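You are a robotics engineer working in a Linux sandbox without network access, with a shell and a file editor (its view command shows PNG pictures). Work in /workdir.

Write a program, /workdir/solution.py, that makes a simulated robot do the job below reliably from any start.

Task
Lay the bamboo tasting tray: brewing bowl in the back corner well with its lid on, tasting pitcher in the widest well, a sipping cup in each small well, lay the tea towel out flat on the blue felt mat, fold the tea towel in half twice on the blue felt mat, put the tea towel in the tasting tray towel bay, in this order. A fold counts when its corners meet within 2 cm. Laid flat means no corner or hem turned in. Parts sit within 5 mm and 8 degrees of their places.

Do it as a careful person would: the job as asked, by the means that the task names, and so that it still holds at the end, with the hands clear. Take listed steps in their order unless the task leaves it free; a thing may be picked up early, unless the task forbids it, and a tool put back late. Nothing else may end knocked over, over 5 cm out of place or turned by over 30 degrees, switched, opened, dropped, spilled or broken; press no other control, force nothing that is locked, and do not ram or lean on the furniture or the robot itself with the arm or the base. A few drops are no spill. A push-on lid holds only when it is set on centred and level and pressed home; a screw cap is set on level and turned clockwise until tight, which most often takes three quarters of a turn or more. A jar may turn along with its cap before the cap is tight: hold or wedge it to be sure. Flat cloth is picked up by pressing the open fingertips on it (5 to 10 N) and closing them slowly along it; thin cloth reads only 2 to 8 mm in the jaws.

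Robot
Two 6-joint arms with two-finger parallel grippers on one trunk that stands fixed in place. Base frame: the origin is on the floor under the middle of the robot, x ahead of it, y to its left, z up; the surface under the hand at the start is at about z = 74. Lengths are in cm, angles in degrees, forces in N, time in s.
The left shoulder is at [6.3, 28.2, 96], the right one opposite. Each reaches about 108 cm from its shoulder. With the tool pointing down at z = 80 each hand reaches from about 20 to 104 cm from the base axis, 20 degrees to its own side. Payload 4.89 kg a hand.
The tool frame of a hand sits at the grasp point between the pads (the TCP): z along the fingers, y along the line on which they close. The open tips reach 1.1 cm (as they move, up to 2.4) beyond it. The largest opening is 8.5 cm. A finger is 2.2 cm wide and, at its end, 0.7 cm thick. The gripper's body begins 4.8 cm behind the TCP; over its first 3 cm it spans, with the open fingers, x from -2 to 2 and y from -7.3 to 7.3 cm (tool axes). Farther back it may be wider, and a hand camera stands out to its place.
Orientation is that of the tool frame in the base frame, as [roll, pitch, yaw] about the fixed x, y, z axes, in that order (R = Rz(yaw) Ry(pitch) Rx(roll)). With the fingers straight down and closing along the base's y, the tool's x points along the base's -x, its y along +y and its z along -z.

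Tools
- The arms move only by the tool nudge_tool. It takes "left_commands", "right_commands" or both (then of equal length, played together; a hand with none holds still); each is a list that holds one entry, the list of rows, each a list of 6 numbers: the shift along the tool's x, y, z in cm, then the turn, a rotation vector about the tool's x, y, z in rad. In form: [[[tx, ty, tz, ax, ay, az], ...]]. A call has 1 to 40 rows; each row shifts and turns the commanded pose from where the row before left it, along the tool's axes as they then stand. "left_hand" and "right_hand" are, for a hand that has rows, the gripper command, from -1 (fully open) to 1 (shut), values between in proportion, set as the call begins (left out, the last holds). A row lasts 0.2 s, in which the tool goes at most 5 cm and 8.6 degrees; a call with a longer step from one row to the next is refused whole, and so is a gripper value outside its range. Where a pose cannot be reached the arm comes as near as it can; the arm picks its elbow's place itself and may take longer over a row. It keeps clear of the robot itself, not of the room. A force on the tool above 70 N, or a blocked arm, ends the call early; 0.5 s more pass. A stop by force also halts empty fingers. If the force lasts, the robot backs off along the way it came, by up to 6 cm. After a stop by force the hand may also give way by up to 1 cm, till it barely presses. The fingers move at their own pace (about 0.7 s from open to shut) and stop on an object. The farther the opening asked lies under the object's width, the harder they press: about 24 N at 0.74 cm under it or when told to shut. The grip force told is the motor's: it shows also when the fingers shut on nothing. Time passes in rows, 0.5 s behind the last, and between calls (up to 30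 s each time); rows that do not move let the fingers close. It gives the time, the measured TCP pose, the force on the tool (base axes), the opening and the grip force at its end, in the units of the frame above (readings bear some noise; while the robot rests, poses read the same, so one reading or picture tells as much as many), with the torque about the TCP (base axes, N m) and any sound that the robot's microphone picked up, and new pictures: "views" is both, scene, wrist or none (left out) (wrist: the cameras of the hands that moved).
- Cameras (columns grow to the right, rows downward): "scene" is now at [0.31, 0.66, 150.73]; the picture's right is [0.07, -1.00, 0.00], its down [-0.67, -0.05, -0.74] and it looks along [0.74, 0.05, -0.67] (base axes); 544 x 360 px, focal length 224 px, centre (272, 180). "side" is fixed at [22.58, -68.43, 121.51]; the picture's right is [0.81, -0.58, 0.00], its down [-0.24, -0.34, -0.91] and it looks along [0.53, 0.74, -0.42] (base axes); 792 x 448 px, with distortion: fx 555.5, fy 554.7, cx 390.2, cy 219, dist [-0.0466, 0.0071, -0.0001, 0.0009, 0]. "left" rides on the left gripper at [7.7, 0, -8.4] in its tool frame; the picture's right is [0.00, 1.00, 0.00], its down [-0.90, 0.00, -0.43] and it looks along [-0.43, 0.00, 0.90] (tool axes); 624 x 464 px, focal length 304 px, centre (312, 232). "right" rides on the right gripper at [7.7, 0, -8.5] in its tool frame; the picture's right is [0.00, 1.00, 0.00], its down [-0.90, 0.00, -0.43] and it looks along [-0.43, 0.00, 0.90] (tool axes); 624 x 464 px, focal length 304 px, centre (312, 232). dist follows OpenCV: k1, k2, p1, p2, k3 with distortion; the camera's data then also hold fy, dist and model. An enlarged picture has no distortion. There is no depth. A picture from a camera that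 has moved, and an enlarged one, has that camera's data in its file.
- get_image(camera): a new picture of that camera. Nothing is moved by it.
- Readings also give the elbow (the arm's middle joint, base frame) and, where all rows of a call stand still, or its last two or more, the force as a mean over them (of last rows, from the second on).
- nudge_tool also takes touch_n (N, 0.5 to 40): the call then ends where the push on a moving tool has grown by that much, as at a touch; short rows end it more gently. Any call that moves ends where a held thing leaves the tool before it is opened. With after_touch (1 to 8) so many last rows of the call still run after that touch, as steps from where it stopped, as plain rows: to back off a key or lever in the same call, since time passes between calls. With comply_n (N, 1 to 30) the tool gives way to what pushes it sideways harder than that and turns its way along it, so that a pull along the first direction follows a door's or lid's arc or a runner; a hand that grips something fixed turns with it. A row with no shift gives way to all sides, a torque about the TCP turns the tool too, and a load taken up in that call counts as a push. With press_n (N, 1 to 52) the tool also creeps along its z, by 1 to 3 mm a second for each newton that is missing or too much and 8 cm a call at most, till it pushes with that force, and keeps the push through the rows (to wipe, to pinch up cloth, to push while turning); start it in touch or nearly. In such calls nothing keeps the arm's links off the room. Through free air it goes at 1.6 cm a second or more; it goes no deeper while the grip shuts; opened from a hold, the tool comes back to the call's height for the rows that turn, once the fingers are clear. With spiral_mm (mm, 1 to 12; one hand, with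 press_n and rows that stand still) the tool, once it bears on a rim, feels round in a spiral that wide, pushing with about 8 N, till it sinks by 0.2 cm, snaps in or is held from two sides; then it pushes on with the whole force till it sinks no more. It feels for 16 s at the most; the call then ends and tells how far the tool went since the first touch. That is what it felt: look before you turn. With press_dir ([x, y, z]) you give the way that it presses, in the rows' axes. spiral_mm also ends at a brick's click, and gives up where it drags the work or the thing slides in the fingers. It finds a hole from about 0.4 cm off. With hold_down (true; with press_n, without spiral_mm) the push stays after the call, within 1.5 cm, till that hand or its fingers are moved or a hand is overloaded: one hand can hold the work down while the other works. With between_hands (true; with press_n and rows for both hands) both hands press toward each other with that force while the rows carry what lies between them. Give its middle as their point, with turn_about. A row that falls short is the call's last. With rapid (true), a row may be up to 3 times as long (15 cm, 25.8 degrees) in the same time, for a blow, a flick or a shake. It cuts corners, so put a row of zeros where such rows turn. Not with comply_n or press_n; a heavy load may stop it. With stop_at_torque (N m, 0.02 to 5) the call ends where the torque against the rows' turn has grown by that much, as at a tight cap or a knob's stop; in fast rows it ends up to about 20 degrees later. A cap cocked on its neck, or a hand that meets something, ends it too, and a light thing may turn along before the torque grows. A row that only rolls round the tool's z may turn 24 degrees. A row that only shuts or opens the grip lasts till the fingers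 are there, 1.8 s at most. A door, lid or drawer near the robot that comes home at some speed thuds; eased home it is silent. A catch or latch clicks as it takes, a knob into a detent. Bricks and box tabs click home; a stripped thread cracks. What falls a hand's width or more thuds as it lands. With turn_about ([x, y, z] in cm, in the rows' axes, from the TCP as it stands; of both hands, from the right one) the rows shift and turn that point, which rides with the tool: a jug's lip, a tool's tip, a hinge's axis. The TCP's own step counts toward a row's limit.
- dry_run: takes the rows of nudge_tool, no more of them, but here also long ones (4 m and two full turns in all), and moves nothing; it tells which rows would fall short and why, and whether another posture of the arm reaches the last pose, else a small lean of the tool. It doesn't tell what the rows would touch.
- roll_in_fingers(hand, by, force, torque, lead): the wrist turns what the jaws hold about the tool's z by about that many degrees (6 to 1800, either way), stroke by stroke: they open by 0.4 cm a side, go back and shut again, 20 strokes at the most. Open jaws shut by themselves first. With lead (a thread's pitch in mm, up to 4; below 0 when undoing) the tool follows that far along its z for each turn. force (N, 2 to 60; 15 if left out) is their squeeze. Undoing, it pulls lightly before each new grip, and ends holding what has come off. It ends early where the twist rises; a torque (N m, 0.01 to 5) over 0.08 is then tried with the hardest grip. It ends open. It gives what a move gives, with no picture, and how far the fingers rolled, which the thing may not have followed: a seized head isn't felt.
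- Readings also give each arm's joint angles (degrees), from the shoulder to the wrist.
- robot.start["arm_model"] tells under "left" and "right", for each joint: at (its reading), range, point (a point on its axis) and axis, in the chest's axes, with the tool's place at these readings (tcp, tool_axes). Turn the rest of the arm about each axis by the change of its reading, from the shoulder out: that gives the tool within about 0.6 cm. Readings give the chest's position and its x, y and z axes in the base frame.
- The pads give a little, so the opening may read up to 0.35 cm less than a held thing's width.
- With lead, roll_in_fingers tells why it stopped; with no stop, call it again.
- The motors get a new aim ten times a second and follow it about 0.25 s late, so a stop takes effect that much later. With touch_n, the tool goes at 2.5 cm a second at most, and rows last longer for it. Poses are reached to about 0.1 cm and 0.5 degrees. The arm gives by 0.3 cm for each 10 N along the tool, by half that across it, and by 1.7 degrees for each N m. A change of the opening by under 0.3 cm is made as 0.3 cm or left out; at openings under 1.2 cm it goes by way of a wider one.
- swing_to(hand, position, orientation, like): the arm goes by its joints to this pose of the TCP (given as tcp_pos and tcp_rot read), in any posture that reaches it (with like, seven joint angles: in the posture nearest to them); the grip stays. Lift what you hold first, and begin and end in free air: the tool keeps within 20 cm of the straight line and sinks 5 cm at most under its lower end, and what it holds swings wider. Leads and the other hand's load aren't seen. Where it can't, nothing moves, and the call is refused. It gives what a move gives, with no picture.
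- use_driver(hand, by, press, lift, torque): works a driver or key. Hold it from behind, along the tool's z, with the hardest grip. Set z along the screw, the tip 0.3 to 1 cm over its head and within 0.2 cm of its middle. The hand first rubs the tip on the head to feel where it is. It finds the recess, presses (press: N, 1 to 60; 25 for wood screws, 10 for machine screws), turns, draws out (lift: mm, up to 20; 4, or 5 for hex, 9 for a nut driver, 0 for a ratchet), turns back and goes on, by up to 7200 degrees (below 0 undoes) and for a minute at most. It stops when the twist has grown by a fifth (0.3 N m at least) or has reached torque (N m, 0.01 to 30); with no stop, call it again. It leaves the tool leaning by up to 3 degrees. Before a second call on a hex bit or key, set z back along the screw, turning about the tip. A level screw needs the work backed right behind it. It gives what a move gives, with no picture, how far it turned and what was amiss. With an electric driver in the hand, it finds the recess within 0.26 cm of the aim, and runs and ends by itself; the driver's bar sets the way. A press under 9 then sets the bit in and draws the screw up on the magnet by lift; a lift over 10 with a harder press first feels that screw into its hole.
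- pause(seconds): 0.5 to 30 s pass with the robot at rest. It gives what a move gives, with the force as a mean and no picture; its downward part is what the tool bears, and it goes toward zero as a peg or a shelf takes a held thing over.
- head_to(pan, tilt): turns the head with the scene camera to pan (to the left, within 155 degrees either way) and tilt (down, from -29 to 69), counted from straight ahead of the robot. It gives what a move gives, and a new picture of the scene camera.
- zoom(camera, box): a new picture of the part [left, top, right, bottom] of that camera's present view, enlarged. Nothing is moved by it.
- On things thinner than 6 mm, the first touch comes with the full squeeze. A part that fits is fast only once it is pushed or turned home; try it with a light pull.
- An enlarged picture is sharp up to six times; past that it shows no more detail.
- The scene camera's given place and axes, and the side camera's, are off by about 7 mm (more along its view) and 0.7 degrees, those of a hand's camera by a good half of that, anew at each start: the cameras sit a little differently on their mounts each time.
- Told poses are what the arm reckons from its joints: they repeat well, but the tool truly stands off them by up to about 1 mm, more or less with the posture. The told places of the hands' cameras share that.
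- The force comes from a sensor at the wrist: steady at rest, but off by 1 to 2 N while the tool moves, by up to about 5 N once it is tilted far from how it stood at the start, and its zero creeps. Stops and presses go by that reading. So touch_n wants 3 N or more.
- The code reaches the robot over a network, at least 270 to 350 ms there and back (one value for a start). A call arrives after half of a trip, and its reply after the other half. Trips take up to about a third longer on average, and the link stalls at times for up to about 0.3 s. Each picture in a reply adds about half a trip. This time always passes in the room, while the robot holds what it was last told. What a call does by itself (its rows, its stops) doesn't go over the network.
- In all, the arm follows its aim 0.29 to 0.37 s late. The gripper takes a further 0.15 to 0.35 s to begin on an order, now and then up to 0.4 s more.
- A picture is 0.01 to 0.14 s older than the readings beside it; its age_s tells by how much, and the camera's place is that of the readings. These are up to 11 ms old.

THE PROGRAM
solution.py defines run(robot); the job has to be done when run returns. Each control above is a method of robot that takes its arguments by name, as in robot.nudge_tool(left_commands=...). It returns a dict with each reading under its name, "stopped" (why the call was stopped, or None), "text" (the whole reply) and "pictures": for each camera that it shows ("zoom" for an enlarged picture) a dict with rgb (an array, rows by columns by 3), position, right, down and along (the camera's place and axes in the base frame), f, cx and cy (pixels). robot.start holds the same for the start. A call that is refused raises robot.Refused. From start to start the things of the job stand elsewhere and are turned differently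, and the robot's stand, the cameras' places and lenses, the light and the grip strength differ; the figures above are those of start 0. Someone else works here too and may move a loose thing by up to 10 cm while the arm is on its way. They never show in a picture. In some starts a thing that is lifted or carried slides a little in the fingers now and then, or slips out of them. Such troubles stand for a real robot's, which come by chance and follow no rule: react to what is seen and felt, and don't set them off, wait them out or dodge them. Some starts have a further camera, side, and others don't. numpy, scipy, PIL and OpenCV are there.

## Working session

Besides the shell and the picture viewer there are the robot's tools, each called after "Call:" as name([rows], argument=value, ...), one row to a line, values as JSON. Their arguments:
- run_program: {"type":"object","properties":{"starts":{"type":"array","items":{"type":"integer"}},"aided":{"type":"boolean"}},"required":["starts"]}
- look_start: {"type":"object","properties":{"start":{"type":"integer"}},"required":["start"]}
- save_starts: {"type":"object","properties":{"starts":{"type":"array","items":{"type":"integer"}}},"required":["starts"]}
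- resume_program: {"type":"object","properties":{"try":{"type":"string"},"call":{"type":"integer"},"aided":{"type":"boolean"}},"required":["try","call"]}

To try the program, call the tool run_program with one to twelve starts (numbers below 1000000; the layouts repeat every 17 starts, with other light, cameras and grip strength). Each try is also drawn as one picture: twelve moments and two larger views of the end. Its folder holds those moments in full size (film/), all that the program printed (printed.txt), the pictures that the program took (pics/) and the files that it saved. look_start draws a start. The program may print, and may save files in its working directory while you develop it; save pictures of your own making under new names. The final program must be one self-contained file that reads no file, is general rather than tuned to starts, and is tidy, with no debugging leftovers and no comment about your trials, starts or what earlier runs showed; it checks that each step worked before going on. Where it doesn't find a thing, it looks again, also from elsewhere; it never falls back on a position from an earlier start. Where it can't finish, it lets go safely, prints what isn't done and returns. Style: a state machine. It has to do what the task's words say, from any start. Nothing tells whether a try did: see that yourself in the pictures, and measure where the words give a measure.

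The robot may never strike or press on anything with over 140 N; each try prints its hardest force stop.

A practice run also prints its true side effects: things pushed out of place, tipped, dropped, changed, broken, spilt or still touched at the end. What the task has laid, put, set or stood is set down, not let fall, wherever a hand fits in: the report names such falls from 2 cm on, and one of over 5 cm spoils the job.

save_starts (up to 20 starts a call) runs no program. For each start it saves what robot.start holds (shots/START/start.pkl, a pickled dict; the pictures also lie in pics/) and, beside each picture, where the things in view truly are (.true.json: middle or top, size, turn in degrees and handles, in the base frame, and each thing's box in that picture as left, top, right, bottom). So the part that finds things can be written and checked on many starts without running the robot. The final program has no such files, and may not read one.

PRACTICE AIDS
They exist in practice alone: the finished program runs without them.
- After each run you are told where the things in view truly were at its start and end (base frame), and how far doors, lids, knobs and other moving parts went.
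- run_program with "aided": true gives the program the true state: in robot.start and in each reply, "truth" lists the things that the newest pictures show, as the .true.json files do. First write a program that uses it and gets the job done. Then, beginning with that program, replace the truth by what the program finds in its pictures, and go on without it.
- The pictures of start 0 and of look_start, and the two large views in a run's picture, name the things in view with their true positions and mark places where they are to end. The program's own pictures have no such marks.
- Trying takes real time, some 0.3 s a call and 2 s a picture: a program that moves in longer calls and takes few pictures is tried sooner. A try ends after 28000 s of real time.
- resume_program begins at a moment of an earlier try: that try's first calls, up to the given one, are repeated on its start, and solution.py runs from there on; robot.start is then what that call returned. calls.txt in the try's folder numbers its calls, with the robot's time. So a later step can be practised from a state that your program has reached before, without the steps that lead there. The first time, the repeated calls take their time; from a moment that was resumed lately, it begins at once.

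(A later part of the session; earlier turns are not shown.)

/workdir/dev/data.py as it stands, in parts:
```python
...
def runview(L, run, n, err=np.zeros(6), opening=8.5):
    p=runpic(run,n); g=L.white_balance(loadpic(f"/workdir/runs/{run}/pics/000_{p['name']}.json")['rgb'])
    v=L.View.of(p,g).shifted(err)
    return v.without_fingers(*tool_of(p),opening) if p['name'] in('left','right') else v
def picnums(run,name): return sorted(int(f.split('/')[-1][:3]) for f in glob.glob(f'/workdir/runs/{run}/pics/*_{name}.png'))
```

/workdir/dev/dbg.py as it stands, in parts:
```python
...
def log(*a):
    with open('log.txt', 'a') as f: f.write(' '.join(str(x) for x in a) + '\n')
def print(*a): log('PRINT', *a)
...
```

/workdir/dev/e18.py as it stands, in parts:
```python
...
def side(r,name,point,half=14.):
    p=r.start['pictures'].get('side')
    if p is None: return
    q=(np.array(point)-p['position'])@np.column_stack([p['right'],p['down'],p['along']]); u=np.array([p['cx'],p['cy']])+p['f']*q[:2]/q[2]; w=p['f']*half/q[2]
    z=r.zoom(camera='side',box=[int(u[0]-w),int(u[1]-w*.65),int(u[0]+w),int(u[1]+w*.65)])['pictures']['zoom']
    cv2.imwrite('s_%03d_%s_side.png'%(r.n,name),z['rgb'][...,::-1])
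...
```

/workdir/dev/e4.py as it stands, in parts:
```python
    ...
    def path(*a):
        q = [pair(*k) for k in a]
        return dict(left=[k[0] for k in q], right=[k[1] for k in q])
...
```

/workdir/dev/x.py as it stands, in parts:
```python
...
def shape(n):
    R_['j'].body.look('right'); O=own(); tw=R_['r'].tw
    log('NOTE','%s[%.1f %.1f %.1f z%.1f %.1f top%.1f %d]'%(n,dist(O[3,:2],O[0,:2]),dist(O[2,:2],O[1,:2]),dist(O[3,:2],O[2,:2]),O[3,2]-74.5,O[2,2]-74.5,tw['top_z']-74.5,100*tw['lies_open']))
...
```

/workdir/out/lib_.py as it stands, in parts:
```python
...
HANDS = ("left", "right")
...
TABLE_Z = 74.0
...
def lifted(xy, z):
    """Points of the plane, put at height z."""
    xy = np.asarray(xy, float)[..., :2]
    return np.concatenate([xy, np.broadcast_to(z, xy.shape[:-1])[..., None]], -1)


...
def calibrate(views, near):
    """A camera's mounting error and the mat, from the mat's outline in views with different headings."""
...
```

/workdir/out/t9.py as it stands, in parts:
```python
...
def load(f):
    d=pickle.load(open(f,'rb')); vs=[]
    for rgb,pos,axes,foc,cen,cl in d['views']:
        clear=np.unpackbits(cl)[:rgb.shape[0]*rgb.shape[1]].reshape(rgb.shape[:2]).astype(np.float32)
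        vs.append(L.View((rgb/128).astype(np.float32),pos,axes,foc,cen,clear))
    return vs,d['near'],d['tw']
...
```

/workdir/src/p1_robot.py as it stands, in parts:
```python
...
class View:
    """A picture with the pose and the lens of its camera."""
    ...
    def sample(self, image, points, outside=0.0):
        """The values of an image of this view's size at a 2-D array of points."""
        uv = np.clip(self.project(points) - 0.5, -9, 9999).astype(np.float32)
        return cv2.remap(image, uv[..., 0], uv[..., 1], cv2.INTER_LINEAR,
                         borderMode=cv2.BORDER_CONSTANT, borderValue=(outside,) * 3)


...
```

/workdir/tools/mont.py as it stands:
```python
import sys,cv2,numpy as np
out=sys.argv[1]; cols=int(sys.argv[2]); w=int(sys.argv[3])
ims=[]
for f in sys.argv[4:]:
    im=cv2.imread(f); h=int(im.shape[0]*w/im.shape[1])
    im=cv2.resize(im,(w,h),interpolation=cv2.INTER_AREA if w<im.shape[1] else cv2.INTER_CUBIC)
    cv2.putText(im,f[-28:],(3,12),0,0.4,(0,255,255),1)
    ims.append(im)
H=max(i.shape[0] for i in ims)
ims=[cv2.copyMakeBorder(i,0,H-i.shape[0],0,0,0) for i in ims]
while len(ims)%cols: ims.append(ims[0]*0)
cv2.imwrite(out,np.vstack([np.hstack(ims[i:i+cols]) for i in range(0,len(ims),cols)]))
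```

View /workdir/out/m.png

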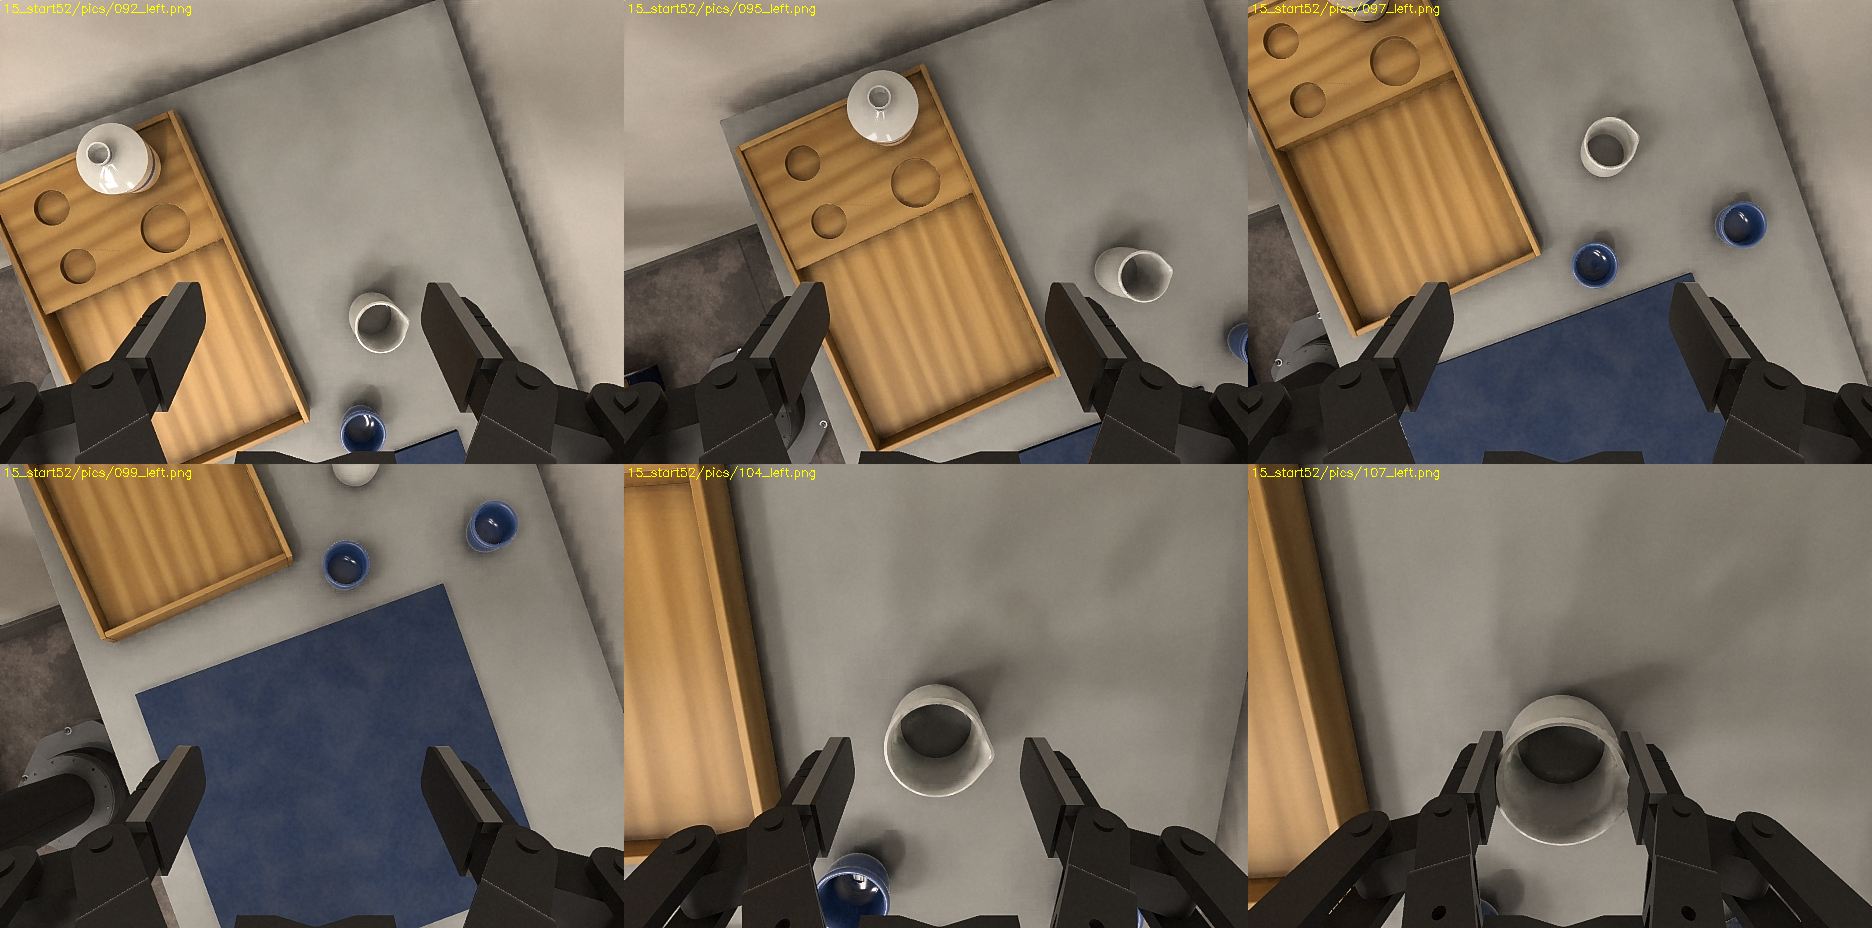

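```bash
cd /workdir && python3 tools/mont.py out/m.png 3 520 runs/015_start52/pics/{113,116,118,123,125,127}_left.png
```

```text
(no output)
```

View /workdir/out/m.png

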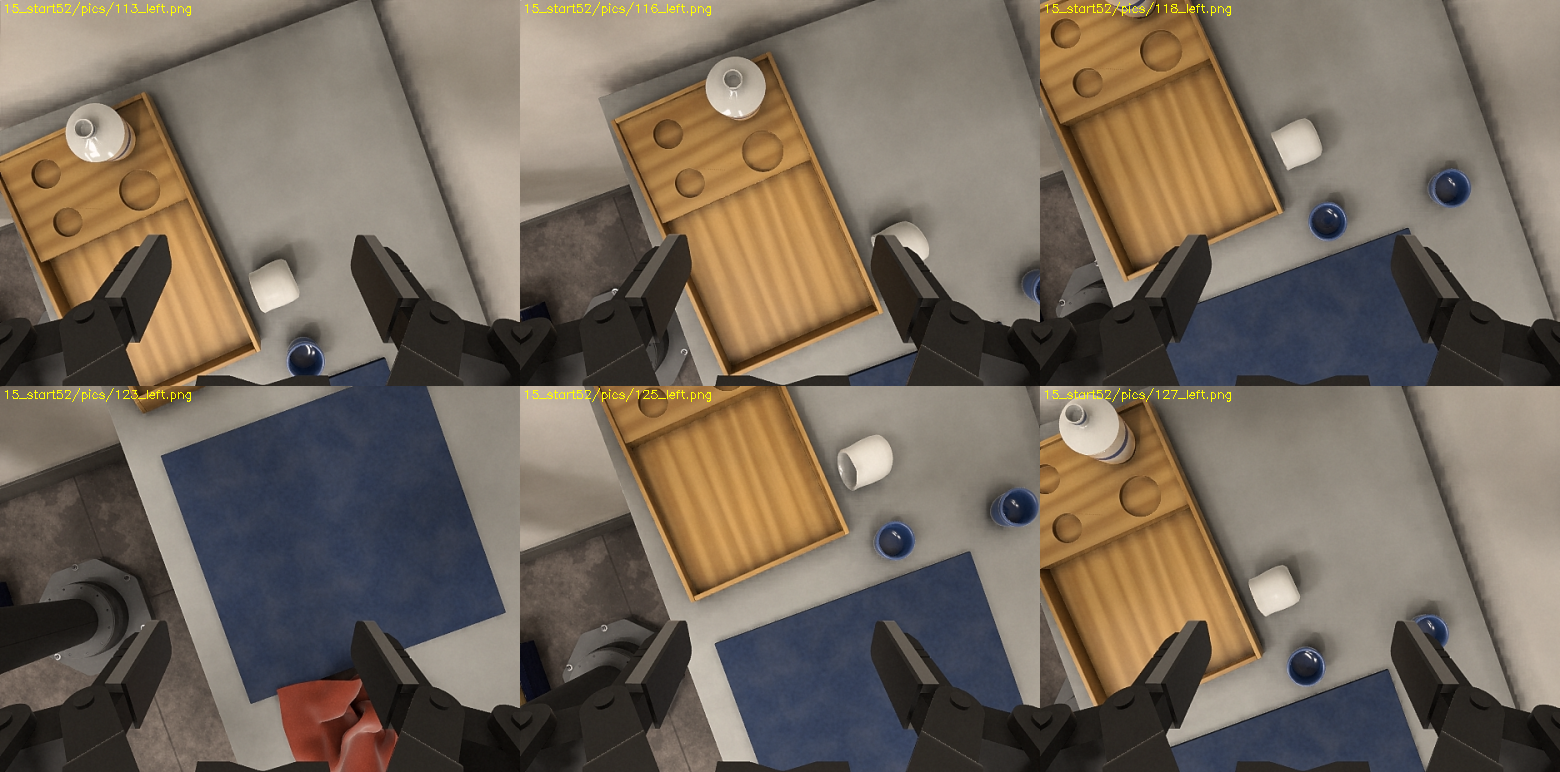

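```bash
cd /workdir && cat dev/data.py; cat out/t8.py | head -20; ls runs/035_start4/pics/*.png | sed 's/.*\///' | head -24 | tr '\n' ' '; python3 tools/mont.py out/m.png 5 380 $(ls runs/035_start4/pics/*_right.png | sed -n 2,6p) $(ls runs/035_start4/pics/*_left.png | sed -n 2,6p)
```

```text
import pickle, json, glob, sys, cv2, numpy as np
sys.path.insert(0,'/workdir')
def lib():
    ns={}
    src=''.join(open(f).read() for f in sorted(glob.glob('/workdir/src/p*.py')))
    open('/workdir/out/lib_.py','w').write(src)
    sys.path.insert(0,'/workdir/out')
    import importlib, lib_
    return importlib.reload(lib_)
def views(s, run='010'):
    d=pickle.load(open(f'/workdir/runs/{run}_start{s}/views.pkl','rb'))
    for k in d: d[k]['rgb']=cv2.imdecode(d[k]['rgb'],1)
    return d
def truth(s):
    T=[]
    seen=set()
    for f in sorted(glob.glob(f'/workdir/shots/{s}/pics/*.true.json')):
        for t in json.load(open(f))['things']:
            k=(t['name'],tuple(t.get('centre',t.get('top'))))
            if k not in seen: seen.add(k); T.append(t)
    return T
def start(s): return pickle.load(open(f'/workdir/shots/{s}/start.pkl','rb'))
def save(f,rgb): cv2.imwrite('/workdir/out/'+f, rgb[...,::-1] if rgb.ndim==3 else rgb)
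def grid(ims,cols):
    H=max(i.shape[0] for i in ims); W=max(i.shape[1] for i in ims)
    ims=[cv2.copyMakeBorder(i if i.ndim==3 else np.dstack([i]*3),0,H-i.shape[0],0,W-i.shape[1],0) for i in ims]
    while len(ims)%cols: ims.append(ims[0]*0)
    return np.vstack([np.hstack(ims[i:i+cols]) for i in range(0,len(ims),cols)])
S=[0,1,3,10,11,12]
def mk(L,s,d,k,err=np.zeros(6)):
    hand='right' if k[0]=='r' else 'left'
    g=L.white_balance(start(s)['pictures'][hand]['rgb'])
    return L.View.of(d[k],g).shifted(err).without_fingers(*d[k]['tool'])
def errs(): return pickle.load(open('/workdir/out/E.pkl','rb'))
def u8(a): return np.clip(a*255,0,255).astype(np.uint8)

def runpic(run, n):
    f=glob.glob(f'/workdir/runs/{run}/pics/{n:03d}_*.json')
    f=[x for x in f if 'true' not in x][0] if isinstance(n,int) else None
    return loadpic(f)
def loadpic(f):
    d=json.load(open(f)); d['rgb']=cv2.imread(f[:-5]+'.png')[...,::-1]; d['name']=f.split('_')[-1][:-5]
    return d
def tool_of(p):
    T=np.array([[0,1,0],[-.9025,0,-.4307],[-.4307,0,.9025]]).T
    C=np.column_stack([p['right'],p['down'],p['along']])
    from scipy.spatial.transform import Rotation
    R=Rotation.from_matrix(C@T.T).as_matrix()
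    return np.array(p['position'])-R@[7.7,0,-8.45],R
def runview(L, run, n, err=np.zeros(6), opening=8.5):
    p=runpic(run,n); g=L.white_balance(loadpic(f"/workdir/runs/{run}/pics/000_{p['name']}.json")['rgb'])
    v=L.View.of(p,g).shifted(err)
    return v.without_fingers(*tool_of(p),opening) if p['name'] in('left','right') else v
def picnums(run,name): return sorted(int(f.split('/')[-1][:3]) for f in glob.glob(f'/workdir/runs/{run}/pics/*_{name}.png'))
import sys,glob,pickle,numpy as np,time
sys.path.insert(0,'/workdir/dev'); sys.path.insert(0,'/workdir/out'); import data
from t9 import load,L
globals().update({k:v for k,v in vars(L).items() if not k.startswith('__')})
np.set_printoptions(precision=1,suppress=True,linewidth=200)
class R: start=pickle.load(open('/workdir/shots/0/start.pkl','rb'))
b=Body(R); mat=Rect(np.array([81,-5.5]),0.,np.array([36.,35.])); b.walls=mat.centre+(TABLE_BACK,TABLE_LEFT)+WALL_GAP; c=Folding(b,mat)
if __name__=='__main__':
  for near in HANDS:
   for T in ({'left':180,'right':0},{'left':360,'right':0},{'left':180,'right':180},{'left':360,'right':180}):
    for span in (12,15,18,21.5,26,29):
      lf=Lift(None,T,near); print(near,T,span,[round(b.room(p),1) for p in c.draw_stations(lf,span)])
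  vs,near,tw=load('/workdir/runs/030_start4/d_180_spread_towel.pkl'); t=Towel(vs,near); t0=time.time(); lf=c.plan_lift(t); print(time.time()-t0,lf and (lf.turns,lf.near,[p.point for p in lf.pinches.values()]))
  for y in (-12,-5,0): print(b.room(c.abreast(np.array([42.5,y]),22,22,FACING_TURNS,lean=-25)))
000_left.png 000_right.png 000_scene.png 000_side.png 001_scene.png 004_right.png 007_right.png 010_right.png 012_right.png 015_right.png 019_left.png 021_left.png 024_left.png 027_left.png 029_left.png 032_left.png 034_left.png 037_left.png 039_left.png 043_scene.png 045_left.png 046_right.png 049_left.png 050_right.png 
```

View /workdir/out/m.png

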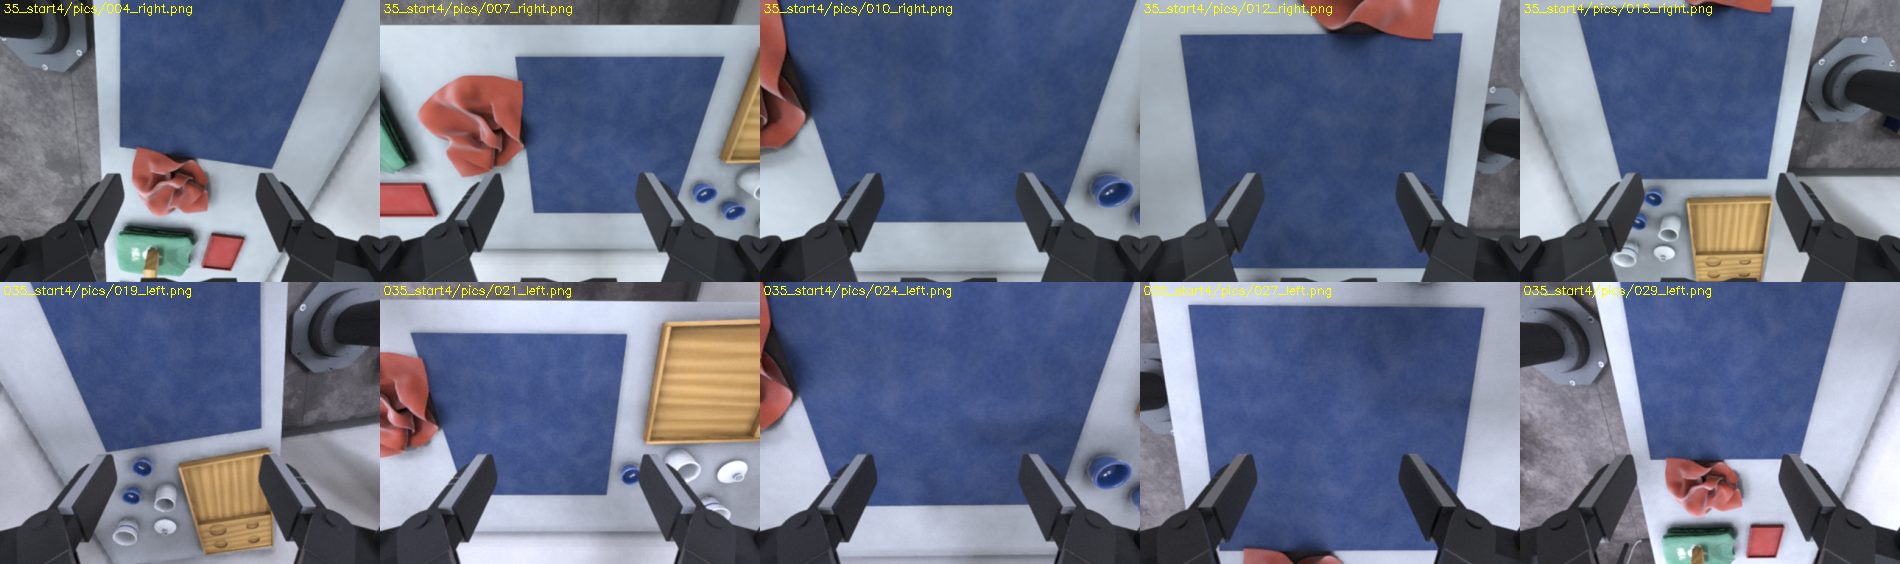

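```bash
cd /workdir && cat > out/t15.py <<'EOF'
import sys,glob,pickle,numpy as np,cv2
sys.path.insert(0,'/workdir/dev'); import data
L=data.lib(); globals().update({k:v for k,v in vars(L).items() if not k.startswith('__')})
np.set_printoptions(precision=2,suppress=True,linewidth=200)
out={}
for run in [f'035_start{s}' for s in range(12)]:
    V={}
    for h in HANDS:
        n=data.picnums(run,h)[1:]
        vs=[data.runview(L,run,k) for k in n[:5]]
        err,mat=calibrate(vs,np.array([81,-5.5]))
        V[h]=[data.runview(L,run,k,err) for k in n[:5+4*(h=='left')]]
    out[run]=([((np.clip(v.rgb*128,0,255)).astype(np.uint8),v.position,v.axes,v.focal,v.centre,np.packbits(v.clear>.5)) for h in ('right','left') for v in V[h]],mat.centre,mat.yaw,mat.size)
    print(run,mat,flush=True)
pickle.dump(out,open('out/cal.pkl','wb'))
EOF
python3 out/t15.py; cat out/t9.py | head -12
```

```text
035_start0 Rect(centre=array([81.  , -5.44]), yaw=np.float64(-0.024498565084877678), size=array([35.99, 35.01]))
035_start1 Rect(centre=array([81.12, -5.43]), yaw=np.float64(-0.24894418915960773), size=array([35.92, 34.92]))
035_start2 Rect(centre=array([80.96, -5.44]), yaw=np.float64(0.10021004220292974), size=array([35.92, 34.9 ]))
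035_start3 Rect(centre=array([80.89, -5.43]), yaw=np.float64(0.17552692625643934), size=array([35.94, 34.94]))
035_start4 Rect(centre=array([80.95, -5.48]), yaw=np.float64(0.006724028504044995), size=array([35.87, 34.87]))
035_start5 Rect(centre=array([81.13, -5.55]), yaw=np.float64(0.09799765926906785), size=array([35.9 , 34.89]))
035_start6 Rect(centre=array([80.94, -5.52]), yaw=np.float64(0.0030750197963672625), size=array([35.98, 34.96]))
035_start7 Rect(centre=array([80.93, -5.5 ]), yaw=np.float64(-0.05382803964827799), size=array([35.96, 34.95]))
035_start8 Rect(centre=array([81.03, -5.52]), yaw=np.float64(0.10017523438139342), size=array([35.9 , 34.92]))
035_start9 Rect(centre=array([80.93, -5.45]), yaw=np.float64(0.11609191422152026), size=array([35.94, 34.95]))
035_start10 Rect(centre=array([80.95, -5.58]), yaw=np.float64(0.14013858227222112), size=array([35.93, 34.91]))
035_start11 Rect(centre=array([80.91, -5.62]), yaw=np.float64(-0.019867130051382763), size=array([35.81, 34.81]))
import sys,glob,pickle,re,numpy as np
sys.path.insert(0,'/workdir/dev'); import data
L=data.lib()
def load(f):
    d=pickle.load(open(f,'rb')); vs=[]
    for rgb,pos,axes,foc,cen,cl in d['views']:
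        clear=np.unpackbits(cl)[:rgb.shape[0]*rgb.shape[1]].reshape(rgb.shape[:2]).astype(np.float32)
        vs.append(L.View((rgb/128).astype(np.float32),pos,axes,foc,cen,clear))
    return vs,d['near'],d['tw']
if __name__=='__main__':
  np.set_printoptions(precision=1,suppress=True,linewidth=200)
  class M: centre=np.array([81,-5.5])
```

```bash
cd /workdir && cat > out/t16.py <<'EOF'
import sys,glob,pickle,numpy as np,cv2
sys.path.insert(0,'/workdir/dev'); import data
L=data.lib(); globals().update({k:v for k,v in vars(L).items() if not k.startswith('__')})
np.set_printoptions(precision=2,suppress=True,linewidth=200)
D=pickle.load(open('out/cal.pkl','rb'))
def mk(t):
    rgb,pos,axes,foc,cen,cl=t
    return View((rgb/128).astype(np.float32),pos,axes,foc,cen,np.unpackbits(cl)[:rgb.shape[0]*rgb.shape[1]].reshape(rgb.shape[:2]).astype(np.float32))
def edge(views,start,way,far):
    s=np.arange(0,far,0.1); side=np.linspace(-15,15,61)
    pts=lifted(start+s[:,None,None]*way+side[None,:,None]*np.array(way)[::-1],TABLE_Z)
    sl=[]
    for v in views:
        light=np.log(v.sample(v.rgb,pts).mean(-1)+.05); ok=cv2.erode(v.sample(v.clear,pts),np.ones((15,1)))>.99
        sl.append(np.where(ok,-ndimage.gaussian_filter1d(light,2,axis=0,order=1)*10,np.nan))
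    sl=np.concatenate(sl,1); n=np.isfinite(sl).sum(1)
    import warnings; warnings.simplefilter('ignore')
    p=np.where(n>20,np.nanmedian(sl,1),0); i=np.argmax(p); q=p.copy(); q[max(i-25,0):i+25]=0
    return (start+s[i]*np.array(way))@np.abs(way),p[i],q.max()
for run,(vs,c,yaw,size) in D.items():
    vs=[mk(t) for t in vs]
    print(run,np.array(edge(vs[:10],c-(size[0]/2+1,0),(-1,0),25)),np.array(edge(vs[:10],c+(size[0]/2+1,0),(1,0),30)),np.array(edge(vs[:10],c+(15,size[1]/2+25),(0,1),40)),np.array(edge(vs[10:],c+(15,size[1]/2+25),(0,1),40)))
EOF
python3 out/t16.py
```

```text
035_start0 [58.4   1.53  0.04] [113.39   0.48   0.04] [45.86  0.05  0.02] [57.86  1.03  0.03]
035_start1 [58.56  1.41  0.04] [113.38   0.41   0.03] [46.64  0.04  0.02] [57.84  1.04  0.03]
035_start2 [58.4   1.47  0.03] [113.42   0.44   0.05] [43.81  0.07  0.04] [57.91  1.18  0.03]
035_start3 [58.42  1.59  0.05] [113.36   0.51   0.04] [47.94  0.1   0.04] [57.94  0.84  0.04]
035_start4 [58.51  1.36  0.06] [113.38   0.35   0.04] [37.15  0.03  0.01] [58.05  0.93  0.02]
035_start5 [58.58  1.53  0.07] [113.68   0.45   0.04] [45.49  0.07  0.02] [57.99  0.9   0.04]
035_start6 [58.45  1.46  0.06] [113.43   0.46   0.04] [42.56  0.03  0.02] [57.96  0.92  0.03]
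035_start7 [58.45  1.59  0.05] [113.31   0.47   0.03] [39.08  0.04  0.03] [57.78  1.03  0.03]
035_start8 [58.47  1.42  0.06] [113.48   0.46   0.04] [45.24  0.05  0.02] [57.94  1.16  0.02]
035_start9 [58.46  1.58  0.08] [113.4    0.5    0.04] [44.12  0.1   0.06] [57.92  0.93  0.03]
035_start10 [58.49  1.53  0.05] [113.41   0.47   0.04] [42.47  0.06  0.01] [57.77  1.    0.03]
035_start11 [58.4   1.44  0.05] [113.32   0.44   0.04] [39.69  0.03  0.02] [57.89  0.93  0.03]
```

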